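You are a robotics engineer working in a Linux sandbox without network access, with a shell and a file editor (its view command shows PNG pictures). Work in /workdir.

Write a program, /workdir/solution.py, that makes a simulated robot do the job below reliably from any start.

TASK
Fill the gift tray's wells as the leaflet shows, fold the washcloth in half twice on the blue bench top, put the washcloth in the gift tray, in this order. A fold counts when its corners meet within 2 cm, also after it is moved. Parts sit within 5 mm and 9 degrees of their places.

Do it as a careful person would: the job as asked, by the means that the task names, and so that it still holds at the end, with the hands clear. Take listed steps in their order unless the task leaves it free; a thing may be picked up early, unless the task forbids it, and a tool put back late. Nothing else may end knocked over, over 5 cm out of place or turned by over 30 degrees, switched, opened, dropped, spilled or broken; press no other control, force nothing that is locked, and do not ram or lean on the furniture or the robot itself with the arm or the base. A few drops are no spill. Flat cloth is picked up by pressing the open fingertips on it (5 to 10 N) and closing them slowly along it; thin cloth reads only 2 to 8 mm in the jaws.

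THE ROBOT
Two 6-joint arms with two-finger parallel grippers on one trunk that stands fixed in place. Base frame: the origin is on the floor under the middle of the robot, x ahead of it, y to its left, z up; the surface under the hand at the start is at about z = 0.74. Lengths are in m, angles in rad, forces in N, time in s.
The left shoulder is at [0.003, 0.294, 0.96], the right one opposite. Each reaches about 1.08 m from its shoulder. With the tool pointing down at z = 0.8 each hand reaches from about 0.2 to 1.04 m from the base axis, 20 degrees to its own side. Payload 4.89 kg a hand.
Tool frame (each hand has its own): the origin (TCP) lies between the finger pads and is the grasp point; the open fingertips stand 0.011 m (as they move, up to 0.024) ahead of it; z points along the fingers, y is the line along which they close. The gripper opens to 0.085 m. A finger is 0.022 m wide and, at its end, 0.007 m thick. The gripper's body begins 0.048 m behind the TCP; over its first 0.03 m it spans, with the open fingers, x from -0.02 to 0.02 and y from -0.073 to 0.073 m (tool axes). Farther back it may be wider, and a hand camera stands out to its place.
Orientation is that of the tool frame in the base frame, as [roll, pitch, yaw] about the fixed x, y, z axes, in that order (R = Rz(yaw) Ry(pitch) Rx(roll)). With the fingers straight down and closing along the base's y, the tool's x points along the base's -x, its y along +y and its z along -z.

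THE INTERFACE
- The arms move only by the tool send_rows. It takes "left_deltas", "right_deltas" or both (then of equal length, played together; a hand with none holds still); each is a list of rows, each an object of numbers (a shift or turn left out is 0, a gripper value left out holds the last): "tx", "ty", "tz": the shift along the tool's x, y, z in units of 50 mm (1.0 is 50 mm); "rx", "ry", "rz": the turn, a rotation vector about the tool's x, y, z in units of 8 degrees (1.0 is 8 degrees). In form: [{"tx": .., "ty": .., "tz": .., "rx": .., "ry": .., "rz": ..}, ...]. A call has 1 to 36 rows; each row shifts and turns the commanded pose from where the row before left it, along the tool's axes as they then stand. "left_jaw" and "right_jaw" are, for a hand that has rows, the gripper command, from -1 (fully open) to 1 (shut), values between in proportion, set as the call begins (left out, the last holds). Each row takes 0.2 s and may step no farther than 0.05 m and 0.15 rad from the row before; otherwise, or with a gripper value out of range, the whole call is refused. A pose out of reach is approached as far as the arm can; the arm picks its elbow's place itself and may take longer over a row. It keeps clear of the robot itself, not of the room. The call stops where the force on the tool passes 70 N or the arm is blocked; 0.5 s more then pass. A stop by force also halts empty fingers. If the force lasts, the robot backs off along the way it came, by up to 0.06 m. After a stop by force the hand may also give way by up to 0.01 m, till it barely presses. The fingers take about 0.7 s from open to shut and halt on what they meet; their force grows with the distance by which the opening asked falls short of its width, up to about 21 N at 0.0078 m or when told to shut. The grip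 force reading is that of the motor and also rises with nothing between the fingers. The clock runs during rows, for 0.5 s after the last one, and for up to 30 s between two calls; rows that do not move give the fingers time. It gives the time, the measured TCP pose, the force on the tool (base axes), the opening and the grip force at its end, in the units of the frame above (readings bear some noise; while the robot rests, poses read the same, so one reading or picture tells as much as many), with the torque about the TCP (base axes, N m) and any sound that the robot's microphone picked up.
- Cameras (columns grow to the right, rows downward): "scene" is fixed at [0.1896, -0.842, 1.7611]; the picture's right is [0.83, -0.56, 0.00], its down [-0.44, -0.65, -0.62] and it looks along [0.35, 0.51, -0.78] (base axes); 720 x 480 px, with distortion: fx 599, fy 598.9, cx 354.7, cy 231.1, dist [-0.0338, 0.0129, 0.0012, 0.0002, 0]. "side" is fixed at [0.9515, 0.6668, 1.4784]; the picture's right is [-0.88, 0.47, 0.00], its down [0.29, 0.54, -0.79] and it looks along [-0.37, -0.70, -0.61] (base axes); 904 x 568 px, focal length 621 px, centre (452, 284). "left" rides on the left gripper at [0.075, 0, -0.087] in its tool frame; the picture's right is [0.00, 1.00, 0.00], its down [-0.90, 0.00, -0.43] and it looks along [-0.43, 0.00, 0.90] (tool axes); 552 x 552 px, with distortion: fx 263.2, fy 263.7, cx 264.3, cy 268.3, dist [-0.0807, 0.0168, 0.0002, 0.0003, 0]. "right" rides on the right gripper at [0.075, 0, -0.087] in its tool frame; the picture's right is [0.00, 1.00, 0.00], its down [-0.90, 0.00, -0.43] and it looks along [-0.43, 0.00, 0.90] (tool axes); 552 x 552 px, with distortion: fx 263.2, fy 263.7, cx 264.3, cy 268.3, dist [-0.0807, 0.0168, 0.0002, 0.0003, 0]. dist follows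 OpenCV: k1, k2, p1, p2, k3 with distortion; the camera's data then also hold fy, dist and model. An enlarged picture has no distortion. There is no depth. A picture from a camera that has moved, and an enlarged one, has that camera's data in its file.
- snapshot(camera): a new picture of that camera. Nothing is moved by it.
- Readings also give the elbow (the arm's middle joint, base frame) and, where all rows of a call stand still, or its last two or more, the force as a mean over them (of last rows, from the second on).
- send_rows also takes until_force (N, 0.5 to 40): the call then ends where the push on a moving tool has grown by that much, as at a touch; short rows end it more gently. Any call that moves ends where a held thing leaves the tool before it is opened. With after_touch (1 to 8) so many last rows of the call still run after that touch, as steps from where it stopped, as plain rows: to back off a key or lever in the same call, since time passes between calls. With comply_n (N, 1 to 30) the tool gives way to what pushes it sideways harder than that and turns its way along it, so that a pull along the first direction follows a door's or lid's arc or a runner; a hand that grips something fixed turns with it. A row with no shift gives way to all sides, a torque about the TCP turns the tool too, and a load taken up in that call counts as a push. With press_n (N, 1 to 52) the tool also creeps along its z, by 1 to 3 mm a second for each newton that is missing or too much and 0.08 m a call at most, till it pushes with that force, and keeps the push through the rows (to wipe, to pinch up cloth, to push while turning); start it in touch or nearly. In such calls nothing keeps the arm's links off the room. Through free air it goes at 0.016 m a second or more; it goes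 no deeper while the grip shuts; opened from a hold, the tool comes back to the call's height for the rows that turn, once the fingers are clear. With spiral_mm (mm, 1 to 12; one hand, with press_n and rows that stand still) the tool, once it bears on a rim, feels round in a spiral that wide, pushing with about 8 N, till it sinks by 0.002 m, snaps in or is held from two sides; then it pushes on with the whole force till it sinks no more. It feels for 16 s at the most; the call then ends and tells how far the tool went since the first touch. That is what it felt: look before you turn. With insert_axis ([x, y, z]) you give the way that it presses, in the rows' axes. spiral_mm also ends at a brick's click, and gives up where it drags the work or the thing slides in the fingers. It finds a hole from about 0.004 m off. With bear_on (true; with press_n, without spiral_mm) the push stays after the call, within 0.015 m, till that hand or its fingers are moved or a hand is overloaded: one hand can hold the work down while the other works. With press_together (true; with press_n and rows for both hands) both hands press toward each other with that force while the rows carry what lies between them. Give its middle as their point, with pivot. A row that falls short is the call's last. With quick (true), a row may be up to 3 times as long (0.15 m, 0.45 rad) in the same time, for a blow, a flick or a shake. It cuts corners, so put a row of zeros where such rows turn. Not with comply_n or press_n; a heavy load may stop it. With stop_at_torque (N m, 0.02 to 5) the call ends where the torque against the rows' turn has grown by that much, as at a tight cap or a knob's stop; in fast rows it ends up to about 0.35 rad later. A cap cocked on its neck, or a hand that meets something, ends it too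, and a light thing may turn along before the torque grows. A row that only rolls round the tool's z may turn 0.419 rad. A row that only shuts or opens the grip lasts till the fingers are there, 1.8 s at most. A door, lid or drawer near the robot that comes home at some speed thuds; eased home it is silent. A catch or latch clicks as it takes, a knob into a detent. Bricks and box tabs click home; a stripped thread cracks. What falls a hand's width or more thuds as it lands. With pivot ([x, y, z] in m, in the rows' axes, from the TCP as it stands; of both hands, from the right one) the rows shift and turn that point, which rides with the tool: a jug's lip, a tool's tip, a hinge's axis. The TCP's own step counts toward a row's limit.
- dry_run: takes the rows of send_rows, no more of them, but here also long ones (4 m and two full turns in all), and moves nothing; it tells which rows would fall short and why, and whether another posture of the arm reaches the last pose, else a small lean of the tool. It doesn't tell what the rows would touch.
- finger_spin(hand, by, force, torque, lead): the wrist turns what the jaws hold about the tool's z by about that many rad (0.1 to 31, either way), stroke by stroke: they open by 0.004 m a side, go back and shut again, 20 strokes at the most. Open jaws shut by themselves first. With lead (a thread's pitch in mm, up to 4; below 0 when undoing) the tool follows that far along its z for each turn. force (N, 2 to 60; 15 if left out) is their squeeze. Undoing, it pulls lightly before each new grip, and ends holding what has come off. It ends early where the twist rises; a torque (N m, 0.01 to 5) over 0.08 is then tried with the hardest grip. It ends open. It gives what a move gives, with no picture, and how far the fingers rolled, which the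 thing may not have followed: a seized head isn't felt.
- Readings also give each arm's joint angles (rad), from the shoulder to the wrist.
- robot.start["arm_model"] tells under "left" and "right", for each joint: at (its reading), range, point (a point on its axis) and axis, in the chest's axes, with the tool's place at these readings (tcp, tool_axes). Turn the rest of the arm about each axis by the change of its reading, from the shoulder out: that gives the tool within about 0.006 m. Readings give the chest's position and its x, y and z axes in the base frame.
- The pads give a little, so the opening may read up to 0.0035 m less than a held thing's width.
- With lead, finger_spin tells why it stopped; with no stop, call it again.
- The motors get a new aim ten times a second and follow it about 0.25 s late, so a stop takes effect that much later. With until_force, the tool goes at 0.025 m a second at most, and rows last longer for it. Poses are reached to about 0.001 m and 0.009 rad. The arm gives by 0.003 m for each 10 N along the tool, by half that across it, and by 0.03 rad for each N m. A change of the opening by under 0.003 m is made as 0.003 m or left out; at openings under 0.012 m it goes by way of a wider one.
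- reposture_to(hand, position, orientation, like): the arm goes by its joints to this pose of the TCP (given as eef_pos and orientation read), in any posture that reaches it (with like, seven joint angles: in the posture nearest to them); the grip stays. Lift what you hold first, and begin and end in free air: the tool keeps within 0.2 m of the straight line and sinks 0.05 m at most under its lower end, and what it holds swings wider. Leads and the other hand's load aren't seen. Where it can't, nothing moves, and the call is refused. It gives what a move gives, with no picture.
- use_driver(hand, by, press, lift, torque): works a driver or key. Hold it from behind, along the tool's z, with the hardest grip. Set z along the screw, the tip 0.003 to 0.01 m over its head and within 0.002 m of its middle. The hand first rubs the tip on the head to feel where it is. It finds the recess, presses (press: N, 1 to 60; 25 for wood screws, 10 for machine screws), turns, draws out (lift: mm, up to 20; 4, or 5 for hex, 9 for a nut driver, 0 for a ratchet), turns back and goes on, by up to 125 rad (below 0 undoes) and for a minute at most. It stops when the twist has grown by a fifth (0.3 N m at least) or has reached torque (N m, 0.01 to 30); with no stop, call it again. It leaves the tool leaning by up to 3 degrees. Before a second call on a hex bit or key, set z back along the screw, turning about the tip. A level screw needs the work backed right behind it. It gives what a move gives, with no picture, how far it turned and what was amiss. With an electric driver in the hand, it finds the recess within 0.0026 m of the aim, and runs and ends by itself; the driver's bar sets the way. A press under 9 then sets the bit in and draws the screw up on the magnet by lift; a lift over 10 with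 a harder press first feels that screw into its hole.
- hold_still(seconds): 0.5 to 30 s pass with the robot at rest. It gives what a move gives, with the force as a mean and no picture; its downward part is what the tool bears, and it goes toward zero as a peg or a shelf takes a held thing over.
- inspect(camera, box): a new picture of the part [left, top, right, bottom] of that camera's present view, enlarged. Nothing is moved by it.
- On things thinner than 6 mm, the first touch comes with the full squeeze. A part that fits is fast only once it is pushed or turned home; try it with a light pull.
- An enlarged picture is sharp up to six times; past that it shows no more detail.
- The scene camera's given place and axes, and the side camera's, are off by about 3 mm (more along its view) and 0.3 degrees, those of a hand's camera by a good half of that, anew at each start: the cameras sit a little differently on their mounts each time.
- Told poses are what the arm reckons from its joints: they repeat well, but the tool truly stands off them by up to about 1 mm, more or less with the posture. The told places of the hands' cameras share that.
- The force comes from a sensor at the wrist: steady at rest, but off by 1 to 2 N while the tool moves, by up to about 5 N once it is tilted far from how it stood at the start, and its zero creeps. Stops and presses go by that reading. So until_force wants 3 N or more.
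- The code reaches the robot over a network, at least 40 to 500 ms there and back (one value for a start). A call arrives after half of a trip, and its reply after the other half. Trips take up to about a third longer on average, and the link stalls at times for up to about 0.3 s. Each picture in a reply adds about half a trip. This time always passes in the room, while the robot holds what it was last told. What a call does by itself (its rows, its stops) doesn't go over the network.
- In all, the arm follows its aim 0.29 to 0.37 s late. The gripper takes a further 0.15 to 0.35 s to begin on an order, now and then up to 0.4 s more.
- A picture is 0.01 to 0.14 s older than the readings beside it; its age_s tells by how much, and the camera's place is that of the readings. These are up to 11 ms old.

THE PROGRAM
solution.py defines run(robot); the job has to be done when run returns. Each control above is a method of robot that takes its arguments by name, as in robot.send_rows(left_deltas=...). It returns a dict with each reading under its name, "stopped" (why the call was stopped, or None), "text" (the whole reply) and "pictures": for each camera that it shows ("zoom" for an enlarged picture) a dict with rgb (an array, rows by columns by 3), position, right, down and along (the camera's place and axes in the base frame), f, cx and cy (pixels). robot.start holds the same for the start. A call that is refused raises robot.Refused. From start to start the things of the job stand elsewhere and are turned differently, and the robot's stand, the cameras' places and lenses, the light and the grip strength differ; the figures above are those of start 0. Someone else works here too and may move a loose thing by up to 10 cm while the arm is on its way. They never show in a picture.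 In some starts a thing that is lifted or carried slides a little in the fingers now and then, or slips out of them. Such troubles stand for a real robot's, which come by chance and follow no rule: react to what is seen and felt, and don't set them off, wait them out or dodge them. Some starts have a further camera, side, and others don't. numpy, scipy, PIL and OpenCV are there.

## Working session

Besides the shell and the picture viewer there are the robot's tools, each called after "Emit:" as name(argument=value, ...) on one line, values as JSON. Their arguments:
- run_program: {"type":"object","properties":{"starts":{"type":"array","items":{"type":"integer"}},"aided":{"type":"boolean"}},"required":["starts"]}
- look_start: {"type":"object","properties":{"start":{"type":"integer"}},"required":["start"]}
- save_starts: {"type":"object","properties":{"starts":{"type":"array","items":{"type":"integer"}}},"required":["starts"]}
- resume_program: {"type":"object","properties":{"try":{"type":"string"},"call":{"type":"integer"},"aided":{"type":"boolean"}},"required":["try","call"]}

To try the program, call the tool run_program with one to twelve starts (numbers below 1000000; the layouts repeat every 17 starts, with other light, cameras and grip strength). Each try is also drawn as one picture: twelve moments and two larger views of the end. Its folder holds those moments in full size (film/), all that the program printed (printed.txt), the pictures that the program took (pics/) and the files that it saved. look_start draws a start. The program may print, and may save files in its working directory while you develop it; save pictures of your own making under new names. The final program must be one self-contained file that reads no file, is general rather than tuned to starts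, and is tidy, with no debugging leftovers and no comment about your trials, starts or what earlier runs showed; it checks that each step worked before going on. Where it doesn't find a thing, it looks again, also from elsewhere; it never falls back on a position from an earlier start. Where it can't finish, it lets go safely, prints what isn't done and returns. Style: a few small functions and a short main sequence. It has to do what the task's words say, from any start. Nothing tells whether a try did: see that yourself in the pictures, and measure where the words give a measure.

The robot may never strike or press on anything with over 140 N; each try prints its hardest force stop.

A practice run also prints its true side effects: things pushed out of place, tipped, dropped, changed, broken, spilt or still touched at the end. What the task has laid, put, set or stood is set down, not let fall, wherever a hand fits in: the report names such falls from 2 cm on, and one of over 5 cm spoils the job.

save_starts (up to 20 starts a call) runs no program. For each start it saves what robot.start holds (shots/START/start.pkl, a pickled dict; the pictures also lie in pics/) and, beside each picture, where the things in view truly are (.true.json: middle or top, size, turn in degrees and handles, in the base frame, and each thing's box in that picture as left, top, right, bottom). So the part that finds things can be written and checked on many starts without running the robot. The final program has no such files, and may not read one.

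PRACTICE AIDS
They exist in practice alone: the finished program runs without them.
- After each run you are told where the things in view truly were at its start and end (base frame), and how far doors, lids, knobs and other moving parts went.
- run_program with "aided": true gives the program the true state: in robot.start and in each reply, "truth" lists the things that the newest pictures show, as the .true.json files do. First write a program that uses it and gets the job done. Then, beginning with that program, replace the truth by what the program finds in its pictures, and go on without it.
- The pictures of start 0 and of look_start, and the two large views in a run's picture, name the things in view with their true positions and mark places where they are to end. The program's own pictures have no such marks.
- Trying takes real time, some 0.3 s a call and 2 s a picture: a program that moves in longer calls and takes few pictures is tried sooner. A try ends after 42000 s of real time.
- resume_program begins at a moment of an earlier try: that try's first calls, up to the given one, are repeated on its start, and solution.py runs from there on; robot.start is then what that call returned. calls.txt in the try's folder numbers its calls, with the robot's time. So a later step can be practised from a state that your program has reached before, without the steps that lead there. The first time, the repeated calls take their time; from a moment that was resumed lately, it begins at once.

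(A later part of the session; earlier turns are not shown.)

View /workdir/dev/scenes0.png

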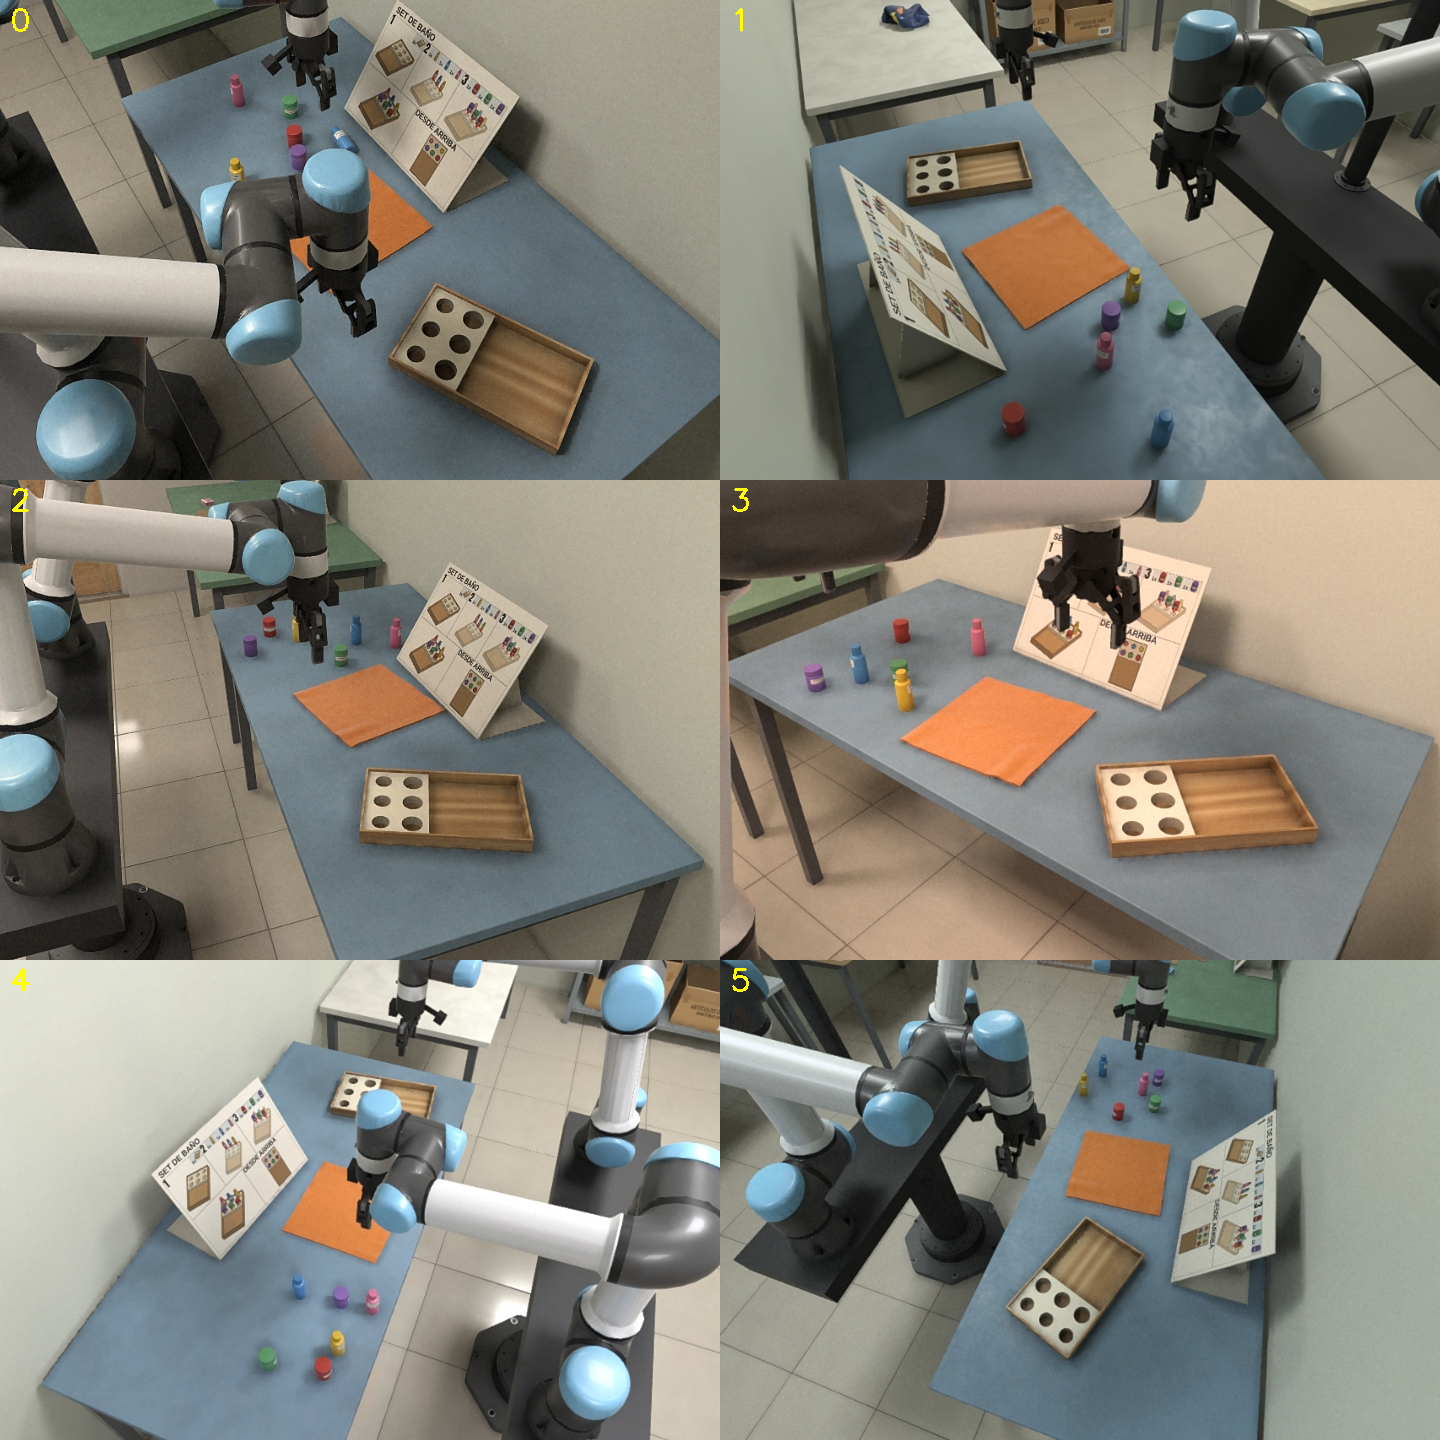

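View /workdir/dev/scenes1.png

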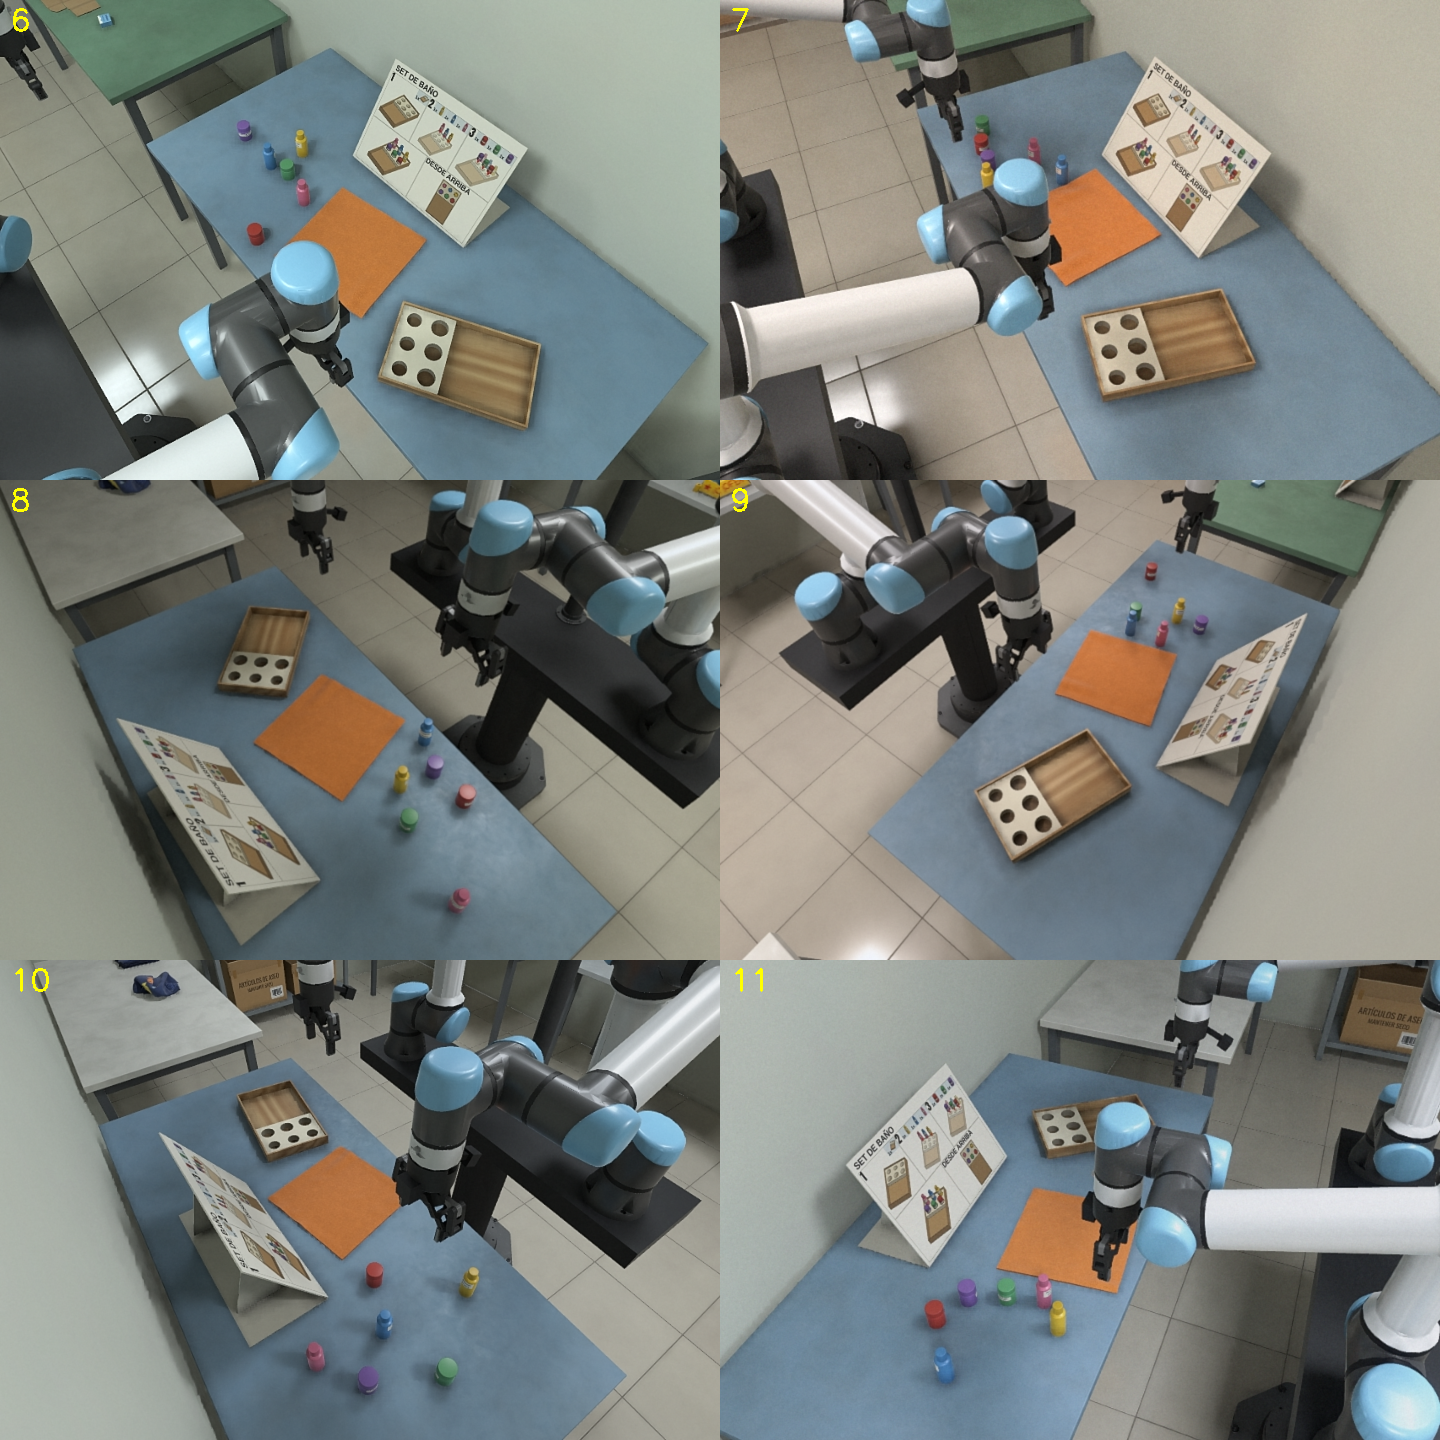

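View /workdir/dev/scenes2.png

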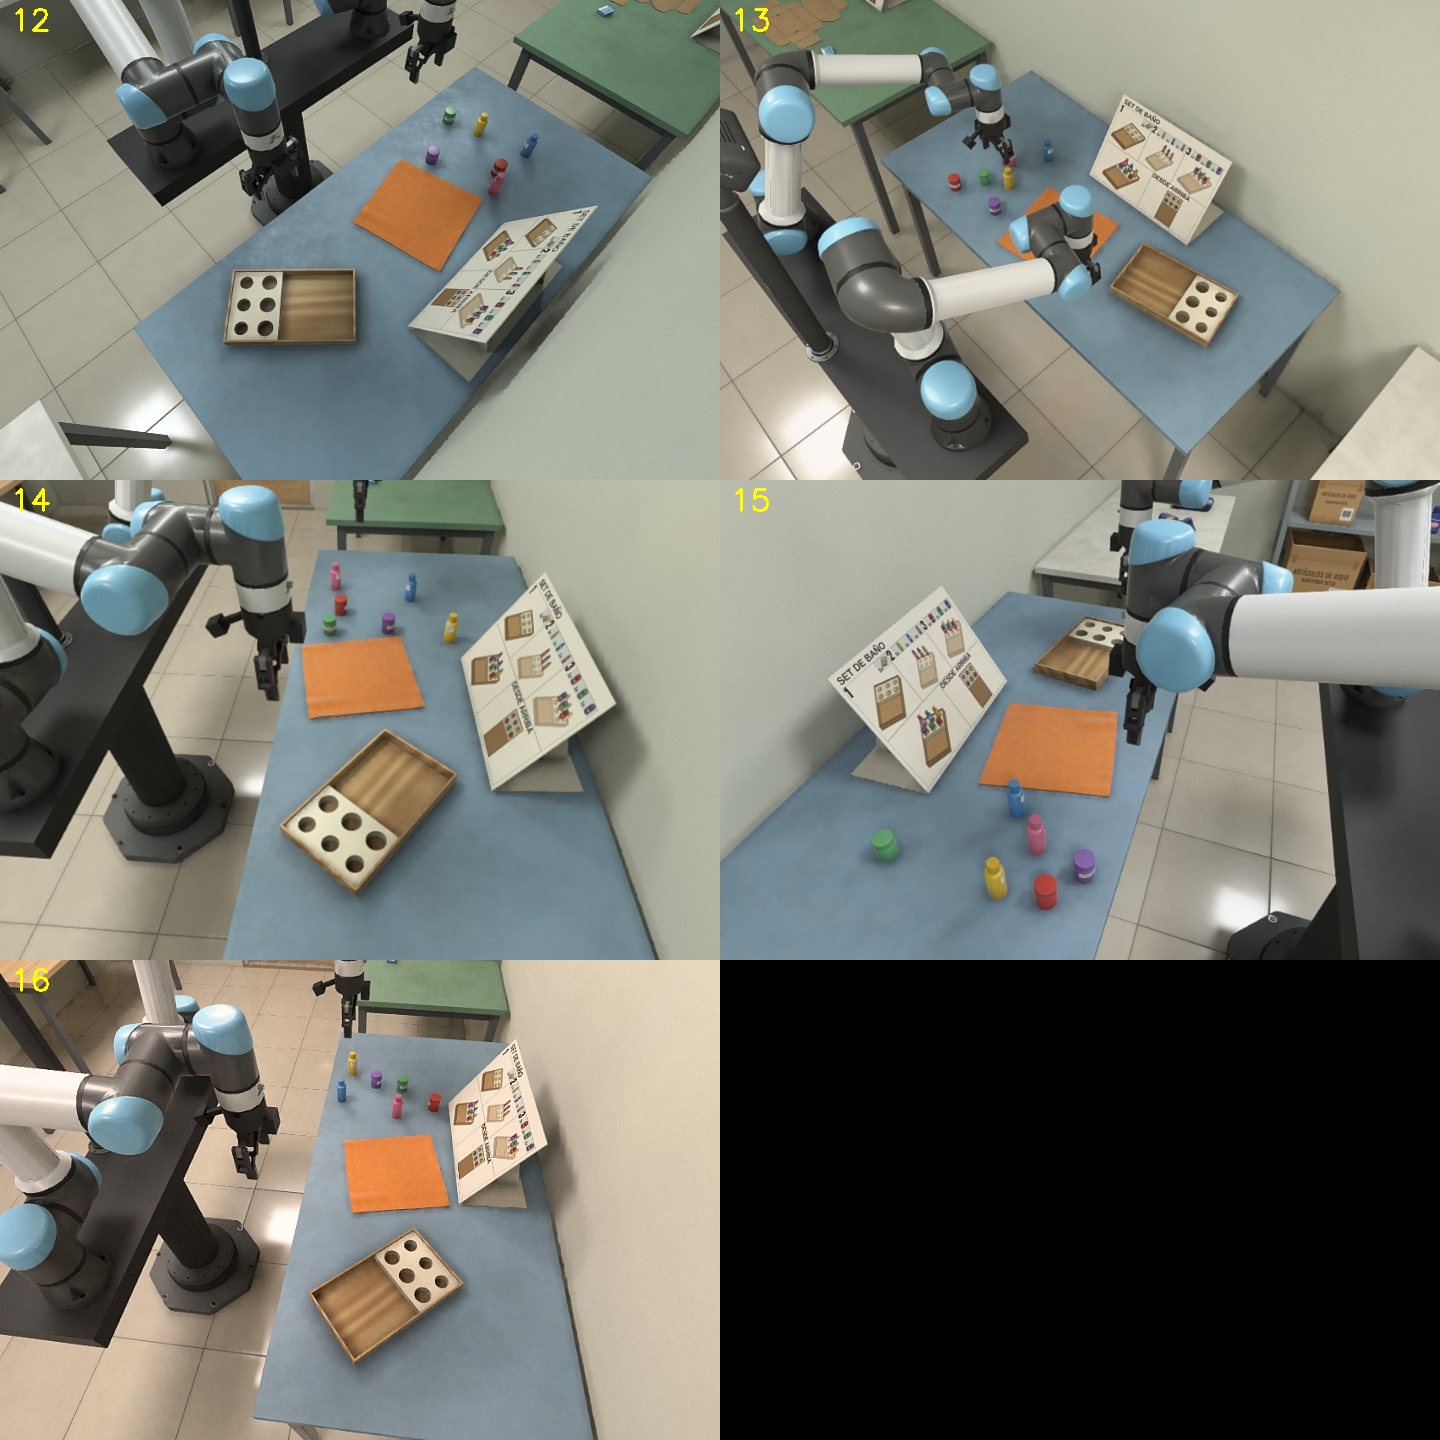

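```bash
cd /workdir; cat > solution.py <<'E'
import numpy as np, cv2
def run(robot):
    st=robot.start
    r=robot.inspect(camera="scene", box=[340,0,560,220])
    print({k:(v if k!='rgb' else v.shape) for k,v in r['pictures']['zoom'].items()})
    print(r['text'])
    r=robot.inspect(camera="scene", box=[400,100,500,200])
    print({k:(v if k!='rgb' else v.shape) for k,v in r['pictures']['zoom'].items()})
    r=robot.snapshot(camera="left")
    print(r.keys(), r['pictures'].keys())
    r=robot.send_rows(left_deltas=[{"tz":-0.5}]*2)
    print(r.keys(), r['pictures'].keys())
    print(r['text'])
    r=robot.dry_run(left_deltas=[{"tx":-20}])
    print(r)
    r=robot.hold_still(seconds=0.5)
    print(r)
    print([a for a in dir(robot) if not a.startswith('_')])
E
```

```text
(no output)
```

Emit:
run_program(starts=[0], aided=true)

```text
start 0: the program ran to its end; ended at 4 s after 6 calls; force stops 0; side effects: none; picture: runs/002_start0/film.png
truly, at the start (base frame, m): gift tray middle [0.673, -0.572, 0.756], turned 25.0 degrees; shampoo miniature middle [0.632, 0.351, 0.784], turned -135.0 degrees; cologne miniature middle [0.771, 0.072, 0.756], turned -7.0 degrees; lotion miniature middle [0.497, 0.083, 0.784], turned -68.0 degrees; bath salt jar middle [0.648, 0.069, 0.766], turned 149.0 degrees; face cream jar middle [0.722, 0.238, 0.766], turned -10.0 degrees; body scrub jar middle [0.675, 0.134, 0.766], turned 168.0 degrees; washcloth middle [0.643, -0.131, 0.743], its own corners [[0.495, -0.004, 0.743], [0.516, -0.278, 0.743], [0.793, -0.258, 0.743], [0.772, 0.018, 0.744]], 100% lying open; blue bench top top [0.73, -0.15, 0.74], turned 90.0 degrees; gift tray top [0.699, -0.628, 0.745], turned 25.0 degrees; leaflet middle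 [0.938, -0.033, 0.873], turned -92.0 degrees
truly, at the end (base frame, m): gift tray middle [0.673, -0.572, 0.756], turned 25.0 degrees; shampoo miniature middle [0.632, 0.351, 0.784], turned -135.0 degrees; cologne miniature middle [0.771, 0.072, 0.756], turned -7.0 degrees; lotion miniature middle [0.497, 0.083, 0.784], turned -68.0 degrees; bath salt jar middle [0.648, 0.069, 0.766], turned 149.0 degrees; face cream jar middle [0.722, 0.238, 0.766], turned -10.0 degrees; body scrub jar middle [0.675, 0.134, 0.766], turned 168.0 degrees; washcloth middle [0.643, -0.131, 0.743], its own corners [[0.495, -0.004, 0.743], [0.516, -0.278, 0.743], [0.793, -0.258, 0.743], [0.772, 0.018, 0.744]], 100% lying open; blue bench top top [0.73, -0.15, 0.74], turned 90.0 degrees; gift tray top [0.699, -0.628, 0.745], turned 25.0 degrees; leaflet middle [0.938, -0.033, 0.873], turned -92.0 degrees
orientation': [-3.142, 0.0, 3.141], 'left_ft_force': [0.1, 0.5, -0.2], 'left_mean force': [-0.05, 0.46, -0.23], 'left_wrist_torque': [-0.06, 0.02, 0.0], 'left_finger_gap': 0.0853, 'left_grasp_force': 0.0, 'left_joint angles': [0.422, 0.562, 0.0, 1.093, 1.655, 1.571, 0.424], 'left_elbow': [0.2641, 0.3214, 1.32], 'right_eef_pos': [0.4382, -0.4395, 0.9837], 'right_orientation': [-3.142, 0.0, -3.142], 'right_ft_force': [0.1, 0.1, -0.2], 'right_mean force': [0.04, 0.11, -0.1], 'right_wrist_torque': [-0.01, 0.01, 0.01], 'right_finger_gap': 0.0853, 'right_grasp_force': 0.2, 'right_joint angles': [-0.414, -0.262, 0.0, 2.211, 1.95, 1.571, -0.414], 'right_elbow': [-0.0379, -0.369, 1.3699], 'chest position': [0.0001, 0.0, 0.9601], 'chest axes': [[1.0, 0.0, 0.0], [0.0, 1.0, 0.0], [0.0, 0.0, 1.0]], 'truth': [{'name': 'gift tray', 'centre': [0.673, -0.572, 0.756], 'size': [0.19, 0.32, 0.032], 'yaw':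 25.0, 'tilt': 0, 'foot_top_z': [0.74, 0.772]}, {'name': 'shampoo miniature', 'centre': [0.632, 0.351, 0.784], 'size': [0.032, 0.032, 0.088], 'yaw': -135.0, 'tilt': 0, 'foot_top_z': [0.74, 0.828]}, {'name': 'cologne miniature', 'centre': [0.771, 0.072, 0.756], 'size': [0.032, 0.032, 0.088], 'yaw': -7.0, 'tilt': 90, 'foot_top_z': [0.737, 0.775]}, {'name': 'lotion miniature', 'centre': [0.497, 0.083, 0.784], 'size': [0.032, 0.032, 0.088], 'yaw': -68.0, 'tilt': 0, 'foot_top_z': [0.74, 0.828]}, {'name': 'bath salt jar', 'centre': [0.648, 0.069, 0.766], 'size': [0.038, 0.038, 0.052], 'yaw': 149.0, 'tilt': 0, 'foot_top_z': [0.74, 0.792]}, {'name': 'face cream jar', 'centre': [0.722, 0.238, 0.766], 'size': [0.038, 0.038, 0.052], 'yaw': -10.0, 'tilt': 0, 'foot_top_z': [0.74, 0.792]}, {'name': 'body scrub jar', 'centre': [0.675, 0.134, 0.766], 'size': [0.038, 0.038, 0.052], 'yaw': 168.0, 'tilt': 0, 'foot_top_z': [0.74, 0.792]}, {'name': 'washcloth', 'centre': [0.643, -0.131, 0.743], 'corners': [[0.495, -0.004, 0.743], [0.516, -0.278, 0.743], [0.793, -0.258, 0.743], [0.772, 0.018, 0.744]], 'top_z': 0.748, 'own_corners': [[0.495, -0.004, 0.743], [0.516, -0.278, 0.743], [0.793, -0.258, 0.743], [0.772, 0.018, 0.744]], 'lies_open': 1.0}, {'name': 'blue bench top', 'top': [0.73, -0.15, 0.74], 'size': [1.38, 0.68], 'yaw': 90.0}, {'name': 'gift tray', 'top': [0.699, -0.628, 0.745], 'size': [0.18, 0.185], 'yaw': 25.0}, {'name': 'leaflet', 'centre': [0.938, -0.033, 0.873], 'size': [0.42, 0.193, 0.265], 'yaw': -92.0, 'tilt': 0, 'foot_top_z': [0.74, 1.005]}], 'pictures': {}}
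['Refused', 'start']
```

```bash
cd /workdir; ls -R runs; cut -c1-900 runs/002_start0/printed.txt; cat runs/002_start0/calls.txt
```

```text
runs:
002_start0

runs/002_start0:
calls.txt
film
film.png
pics
printed.txt
solution.py

runs/002_start0/film:
00_0s.png
01_0s.png
02_0s.png
03_0s.png
04_0s.png
05_0s.png
06_4s.png
07_4s.png
08_4s.png
09_4s.png
10_4s.png
11_4s.png

runs/002_start0/pics:
000_left.json
000_left.png
000_right.json
000_right.png
000_scene.json
000_scene.png
000_side.json
000_side.png
001_zoom.json
001_zoom.png
002_zoom.json
002_zoom.png
003_left.json
003_left.png
{'position': array([ 0.1896, -0.842 ,  1.7611]), 'right': array([ 0.8305, -0.557 ,  0.    ]), 'down': array([-0.4372, -0.6519, -0.6196]), 'along': array([ 0.3451,  0.5146, -0.7849]), 'f': 1298.7, 'cx': 151.4, 'cy': 506.1, 'age_s': 0.015, 'rgb': (482, 720, 3)}
2.17 times; it has an f, cx and cy of its own
{'position': array([ 0.1896, -0.842 ,  1.7611]), 'right': array([ 0.8305, -0.557 ,  0.    ]), 'down': array([-0.4372, -0.6519, -0.6196]), 'along': array([ 0.3451,  0.5146, -0.7849]), 'f': 2871.6, 'cx': -98.3, 'cy': 631.3, 'age_s': 0.041, 'rgb': (482, 720, 3)}
dict_keys(['stopped', 'text', 'taken', 'truth', 'pictures']) dict_keys(['left'])
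dict_keys(['stopped', 'text', 't', 'left_eef_pos', 'left_orientation', 'left_ft_force', 'left_wrist_torque', 'left_finger_gap', 'left_grasp_force', 'left_joint angles', 'left_elbow', 'right_eef_pos', 'right_orientation', 'right_ft_force', 'right_wrist_torque', 'right_finger_gap', 'right_grasp_force', 'right_joint angles', 'right_elbow', "left joints allow a turn about the tool's z of", 'chest position', 'chest axes', 'truth', 'pictures']) dict_keys([])
t: 2.3
left_eef_pos: [0.6587, 0.0038, 1.0449]
left_orientation: [-3.142, 0.0, 3.141]
left_ft_force: [-0.2, 0.4, -0.3]
left_wrist_torque: [-0.05, -0.03, 0.0]
left_finger_gap: 0.0853
left_grasp_force: 0.0
left_joint angles: [0.422, 0.56, 0.0, 1.094, 1.655, 1.571, 0.424]
left_elbow: [0.2628, 0.321, 1.3201]
right_eef_pos: [0.4383, -0.4395, 0.9837]
right_orientation: [-3.142, 0.0, -3.142]
right_ft_force: [0.2, 0.1, 0.0]
right_wrist_torque: [-0.01, 0.03, 0.0]
right_finger_gap: 0.0853
right_grasp_force: 0.0
right_joint angles: [-0.414, -0.262, 0.0, 2.211, 1.95, 1.571, -0.414]
right_elbow: [-0.0379, -0.369, 1.3699]
left joints allow a turn about the tool's z of: [3.491, -2.618]
chest position: [0.0002, 0.0, 0.9601]
chest axes: [[1.0, 0.0, -0.0001], [0.0, 1.0, 0.0], [0.0001, 0.0, 1.0]]
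{'stopped': None, 'text': 'left hand would fall short: row 1 (row 1: joint 3 at its end (1 is at the shoulder); short by 0.846 m and 0.0 rad; no clear posture reaches the last pose from here)', 'left hand would fall short': 'row 1 (row 1: joint 3 at its end (1 is at the shoulder); short by 0.846 m and 0.0 rad; no clear posture reaches the last pose from here)', 'truth': [{'name': 'gift tray', 'centre': [0.673, -0.572, 0.756], 'size': [0.19, 0.32, 0.032], 'yaw': 25.0, 'tilt': 0, 'foot_top_z': [0.74, 0.772]}, {'name': 'shampoo miniature', 'centre': [0.632, 0.351, 0.784], 'size': [0.032, 0.032, 0.088], 'yaw': -135.0, 'tilt': 0, 'foot_top_z': [0.74, 0.828]}, {'name': 'cologne miniature', 'centre': [0.771, 0.072, 0.756], 'size': [0.032, 0.032, 0.088], 'yaw': -7.0, 'tilt': 90, 'foot_top_z': [0.737, 0.775]}, {'name': 'lotion miniature', 'centre': [0.497, 0.083, 0.784], 'size': [0.032, 0.032, 0.
{'stopped': None, 'text': 't: 3.8\nleft_eef_pos: [0.6587, 0.0038, 1.0448]\nleft_orientation: [-3.142, 0.0, 3.141]\nleft_ft_force: [0.1, 0.5, -0.2]\nleft_mean force: [-0.05, 0.46, -0.23]\nleft_wrist_torque: [-0.06, 0.02, 0.0]\nleft_finger_gap: 0.0853\nleft_grasp_force: 0.0\nleft_joint angles: [0.422, 0.562, 0.0, 1.093, 1.655, 1.571, 0.424]\nleft_elbow: [0.2641, 0.3214, 1.32]\nright_eef_pos: [0.4382, -0.4395, 0.9837]\nright_orientation: [-3.142, 0.0, -3.142]\nright_ft_force: [0.1, 0.1, -0.2]\nright_mean force: [0.04, 0.11, -0.1]\nright_wrist_torque: [-0.01, 0.01, 0.01]\nright_finger_gap: 0.0853\nright_grasp_force: 0.2\nright_joint angles: [-0.414, -0.262, 0.0, 2.211, 1.95, 1.571, -0.414]\nright_elbow: [-0.0379, -0.369, 1.3699]\nchest position: [0.0001, 0.0, 0.9601]\nchest axes: [[1.0, 0.0, 0.0], [0.0, 1.0, 0.0], [0.0, 0.0, 1.0]]', 't': 3.8, 'left_eef_pos': [0.6587, 0.0038, 1.0448], 'left_o
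['Refused', 'start']
1 0.2 s inspect
2 0.5 s inspect
3 0.9 s snapshot
4 2.3 s send_rows
5 2.5 s dry_run
6 3.8 s hold_still
```

View /workdir/runs/002_start0/pics/001_zoom.png

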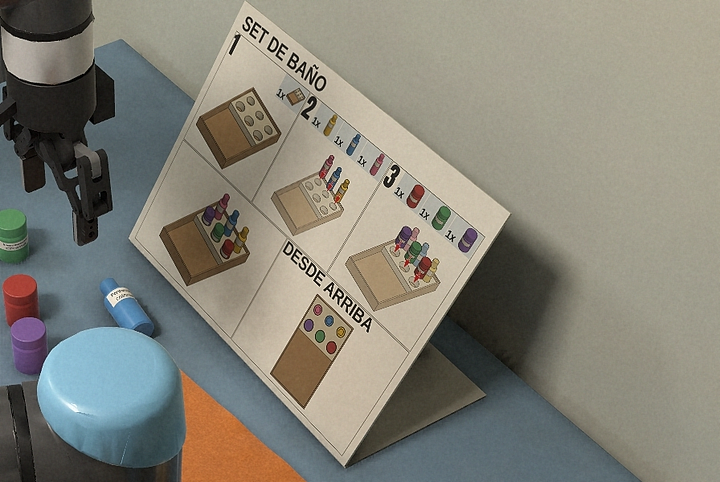

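View /workdir/runs/002_start0/pics/002_zoom.png

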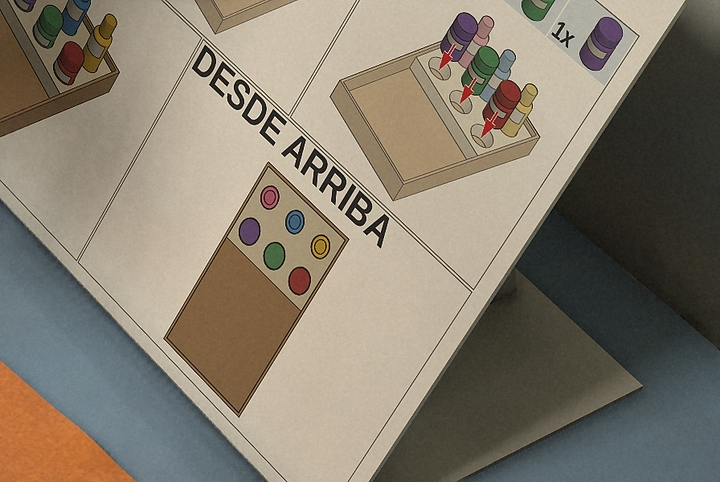

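View /workdir/runs/002_start0/film.png

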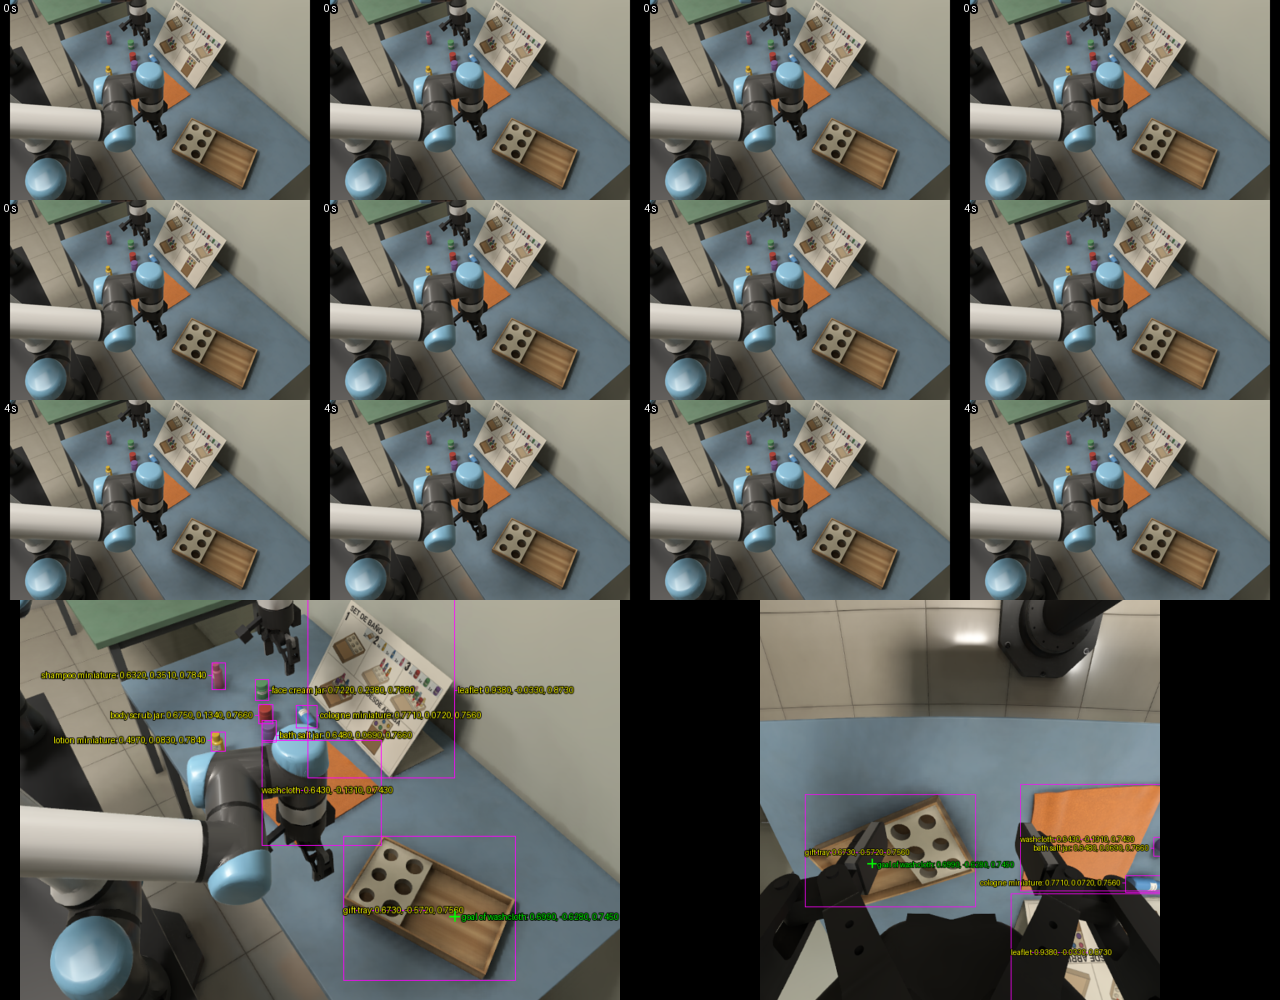

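```bash
cd /workdir; cat > dev/lib0.py <<'E'
import numpy as np, cv2, time
from scipy.spatial.transform import Rotation as Rot
UP=np.array([0,0,1.0])
def down(yaw=0.0, lean=None):
    """yaw 0: camera toward the robot (tool x = -X)."""
    R=Rot.from_euler('z',yaw).as_matrix()@np.diag([-1.0,1,-1])
    if lean is not None: R=Rot.from_rotvec(lean).as_matrix()@R
    return R
class Bot:
    def __init__(s,robot):
        s.r=robot; s.last=robot.start; s.truth=robot.start.get('truth')
    def note(s,rep):
        if 'left_eef_pos' in rep: s.last=rep
        if 'truth' in rep: s.truth=rep['truth']
        return rep
    def pose(s,h):
        return np.array(s.last[h+'_eef_pos'],float), Rot.from_euler('xyz',s.last[h+'_orientation']).as_matrix()
    def play(s,paths,jaws={},**o):
        rows={}
        for h,path in paths.items():
            p,R=s.pose(h); out=[]
            for q,Q in path:
                t=R.T@(q-p)/0.05; r=Rot.from_matrix(R.T@Q).as_rotvec()/np.radians(8)
                out.append(dict(zip(('tx','ty','tz','rx','ry','rz'),map(float,[*t,*r])))); p,R=q,Q
            rows[h]=out
        n=max(map(len,rows.values()))
        for h in rows: rows[h]+= [{'tx':0.0}]*(n-len(rows[h]))
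        for i in range(0,n,36):
            a={h+'_deltas':v[i:i+36] for h,v in rows.items()}
            a.update({h+'_jaw':float(np.clip(1-2*g/0.085,-1,1)) for h,g in jaws.items()})
            rep=s.note(s.r.send_rows(**a,**o))
            if rep['stopped']: print('  stopped:',rep['stopped']); break
        return rep
    def line(s,a,b,step=0.04,turn=0.12,n=None):
        (p,R),(q,Q)=a,b
        q=np.asarray(q,float)
        w=Rot.from_matrix(R.T@Q).as_rotvec()
        if n is None: n=max(1,int(np.ceil(max(np.linalg.norm(q-p)/step,np.linalg.norm(w)/turn))))
        return [(p+(q-p)*k/n,R@Rot.from_rotvec(w*k/n).as_matrix()) for k in range(1,n+1)]
    def route(s,h,pts,step=0.04):
        a=s.pose(h); out=[]
        for b in pts:
            b=(np.asarray(b[0],float),b[1]); out+=s.line(a,b,step); a=b
        return out
    def go(s,h,*pts,step=0.04,jaw=None,**o):
        return s.play({h:s.route(h,pts,step)},{} if jaw is None else {h:jaw},**o)
    def go2(s,tg,step=0.04,jaws={},**o):
        return s.play({h:s.route(h,p,step) for h,p in tg.items()},jaws,**o)
    def jaw(s,jaws,n=4,**o):
        return s.play({h:[s.pose(h)]*n for h in jaws},jaws,**o)
    def snap(s,c): return s.note(s.r.snapshot(camera=c))['pictures'][c]
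    def zoom(s,c,box): return s.note(s.r.inspect(camera=c,box=[int(b) for b in box]))['pictures']['zoom']
    def thing(s,name):
        return [t for t in s.truth if t['name']==name][0]
    def show(s,tag,hands=('left','right')):
        L=s.last
        print(tag,'t',L['t'],*[f"| {h} {L[h+'_eef_pos']} F{L[h+'_ft_force']} gap {L[h+'_finger_gap']} g {L[h+'_grasp_force']}" for h in hands])
def project(pic,P):
    d=np.asarray(P,float)-pic['position']
    x,y,z=d@pic['right'],d@pic['down'],d@pic['along']
    x,y=x/z,y/z
    if 'dist' in pic:
        k1,k2,p1,p2,k3=pic['dist']; r=x*x+y*y; g=1+r*(k1+r*(k2+r*k3))
        x,y=x*g+2*p1*x*y+p2*(r+2*x*x),y*g+p1*(r+2*y*y)+2*p2*x*y
    return np.stack([pic['f']*x+pic['cx'],pic.get('fy',pic['f'])*y+pic['cy']],-1)
def zoom_at(b,c,pic,P,half):
    u,v=project(pic,P); H,W=pic['rgb'].shape[:2]
    return b.zoom(c,[max(0,u-half),max(0,v-half),min(W,u+half),min(H,v+half)])
E
cat > dev/e1.py <<'E'
def run(robot):
    b=Bot(robot)
    sc=robot.start['pictures']['scene']; sd=robot.start['pictures']['side']
    zoom_at(b,'side',sd,b.pose('left')[0]+[0,0,0.06],70)
    zoom_at(b,'scene',sc,b.pose('right')[0]+[0,0,0.06],70)
    # leaflet from the left hand
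    R=down(0,[0,-0.3,0])
    b.go('left',([0.70,-0.03,1.0],R)); b.show('a')
    p=b.snap('left')
    b.zoom('left',[80,30,470,330])
    b.zoom('left',[200,30,400,200])
    b.go('left',([0.6,0.3,1.0],down())); b.show('a')
    b.go('right',([0.72,-0.53,0.92],down())); b.show('a')
    p=b.snap('right')
    zoom_at(b,'right',p,[0.635,-0.49,0.765],110)
    b.go('right',([0.72,-0.53,1.05],down())); b.show('a')
    p=b.snap('right')
    b.go('left',([0.74,0.12,0.90],down())); b.show('a')
    p=b.snap('left')
    zoom_at(b,'left',p,[0.771,0.072,0.756],80)
E
cat dev/lib0.py dev/e1.py > solution.py
```

```text
(no output)
```

Emit:
run_program(starts=[0], aided=true)

```text
start 0: the program ran to its end; ended at 15 s after 15 calls; force stops 0; side effects: none; picture: runs/003_start0/film.png
truly, at the start (base frame, m): gift tray middle [0.673, -0.572, 0.756], turned 25.0 degrees; shampoo miniature middle [0.632, 0.351, 0.784], turned -135.0 degrees; cologne miniature middle [0.771, 0.072, 0.756], turned -7.0 degrees; lotion miniature middle [0.497, 0.083, 0.784], turned -68.0 degrees; bath salt jar middle [0.648, 0.069, 0.766], turned 149.0 degrees; face cream jar middle [0.722, 0.238, 0.766], turned -10.0 degrees; body scrub jar middle [0.675, 0.134, 0.766], turned 168.0 degrees; washcloth middle [0.643, -0.131, 0.743], its own corners [[0.495, -0.004, 0.743], [0.516, -0.278, 0.743], [0.793, -0.258, 0.743], [0.772, 0.018, 0.744]], 100% lying open; blue bench top top [0.73, -0.15, 0.74], turned 90.0 degrees; gift tray top [0.699, -0.628, 0.745], turned 25.0 degrees; leaflet middle [0.938, -0.033, 0.873], turned -92.0 degrees
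truly, at the end (base frame, m): gift tray middle [0.673, -0.572, 0.756], turned 25.0 degrees; shampoo miniature middle [0.632, 0.351, 0.784], turned -135.0 degrees; cologne miniature middle [0.771, 0.072, 0.756], turned -7.0 degrees; lotion miniature middle [0.497, 0.083, 0.784], turned -68.0 degrees; bath salt jar middle [0.648, 0.069, 0.766], turned 149.0 degrees; face cream jar middle [0.722, 0.238, 0.766], turned -10.0 degrees; body scrub jar middle [0.675, 0.134, 0.766], turned 168.0 degrees; washcloth middle [0.643, -0.131, 0.743], its own corners [[0.495, -0.004, 0.743], [0.516, -0.278, 0.743], [0.793, -0.258, 0.743], [0.772, 0.018, 0.744]], 100% lying open; blue bench top top [0.73, -0.15, 0.74], turned 90.0 degrees; gift tray top [0.699, -0.628, 0.745], turned 25.0 degrees; leaflet middle [0.938, -0.033, 0.873], turned -92.0 degrees
a t 2.1 | left [0.6998, -0.0296, 0.9995] F[-0.3, 1.5, 1.0] gap 0.0853 g 0.1 | right [0.4383, -0.4395, 0.9837] F[0.1, -0.1, 0.0] gap 0.0853 g 0.1
a t 6.0 | left [0.6005, 0.2992, 1.001] F[0.5, 0.6, -0.2] gap 0.0853 g 0.0 | right [0.4384, -0.4392, 0.9838] F[-0.1, 0.0, 0.2] gap 0.0853 g 0.1
a t 8.4 | left [0.6004, 0.2992, 1.001] F[0.1, 0.1, 0.0] gap 0.0853 g 0.0 | right [0.7199, -0.5298, 0.9188] F[0.2, 0.3, 0.1] gap 0.0853 g 0.1
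a t 11.0 | left [0.6005, 0.299, 1.001] F[-0.5, -0.4, -0.1] gap 0.0853 g 0.0 | right [0.72, -0.53, 1.0507] F[0.0, 0.1, -0.2] gap 0.0853 g 0.0
a t 13.8 | left [0.7404, 0.1202, 0.8989] F[-0.2, 0.2, 0.5] gap 0.0853 g 0.0 | right [0.72, -0.5302, 1.0507] F[0.5, 0.3, 0.1] gap 0.0853 g 0.1
```

```bash
cd /workdir; cat > dev/mont.py <<'E'
import sys, cv2, numpy as np
def mont(files,out,cols=3,size=552):
    ims=[]
    for f in files:
        im=cv2.imread(f) if isinstance(f,str) else f
        k=size/max(im.shape[:2]); im=cv2.resize(im,None,fx=k,fy=k,interpolation=cv2.INTER_AREA if k<1 else cv2.INTER_CUBIC)
        if isinstance(f,str): cv2.putText(im,'/'.join(f.split('/')[-3::2])[-28:],(4,14),0,0.45,(0,255,255),1)
        ims.append(im)
    H=max(i.shape[0] for i in ims); W=max(i.shape[1] for i in ims)
    ims=[cv2.copyMakeBorder(i,0,H-i.shape[0],0,W-i.shape[1],0) for i in ims]
    cols=min(cols,len(ims))
    while len(ims)%cols: ims.append(ims[0]*0)
    cv2.imwrite(out,np.vstack([np.hstack(ims[i:i+cols]) for i in range(0,len(ims),cols)]))
if __name__=='__main__':
    mont(sys.argv[4:],sys.argv[1],int(sys.argv[2]),int(sys.argv[3]))
E
ls runs/003_start0/pics/*.png; python3 dev/mont.py dev/m.png 3 600 $(ls runs/003_start0/pics/*.png | grep -v 000_)
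```

```text
runs/003_start0/pics/000_left.png
runs/003_start0/pics/000_right.png
runs/003_start0/pics/000_scene.png
runs/003_start0/pics/000_side.png
runs/003_start0/pics/001_zoom.png
runs/003_start0/pics/002_zoom.png
runs/003_start0/pics/004_left.png
runs/003_start0/pics/005_zoom.png
runs/003_start0/pics/006_zoom.png
runs/003_start0/pics/010_right.png
runs/003_start0/pics/011_zoom.png
runs/003_start0/pics/014_right.png
runs/003_start0/pics/016_left.png
runs/003_start0/pics/017_zoom.png
```

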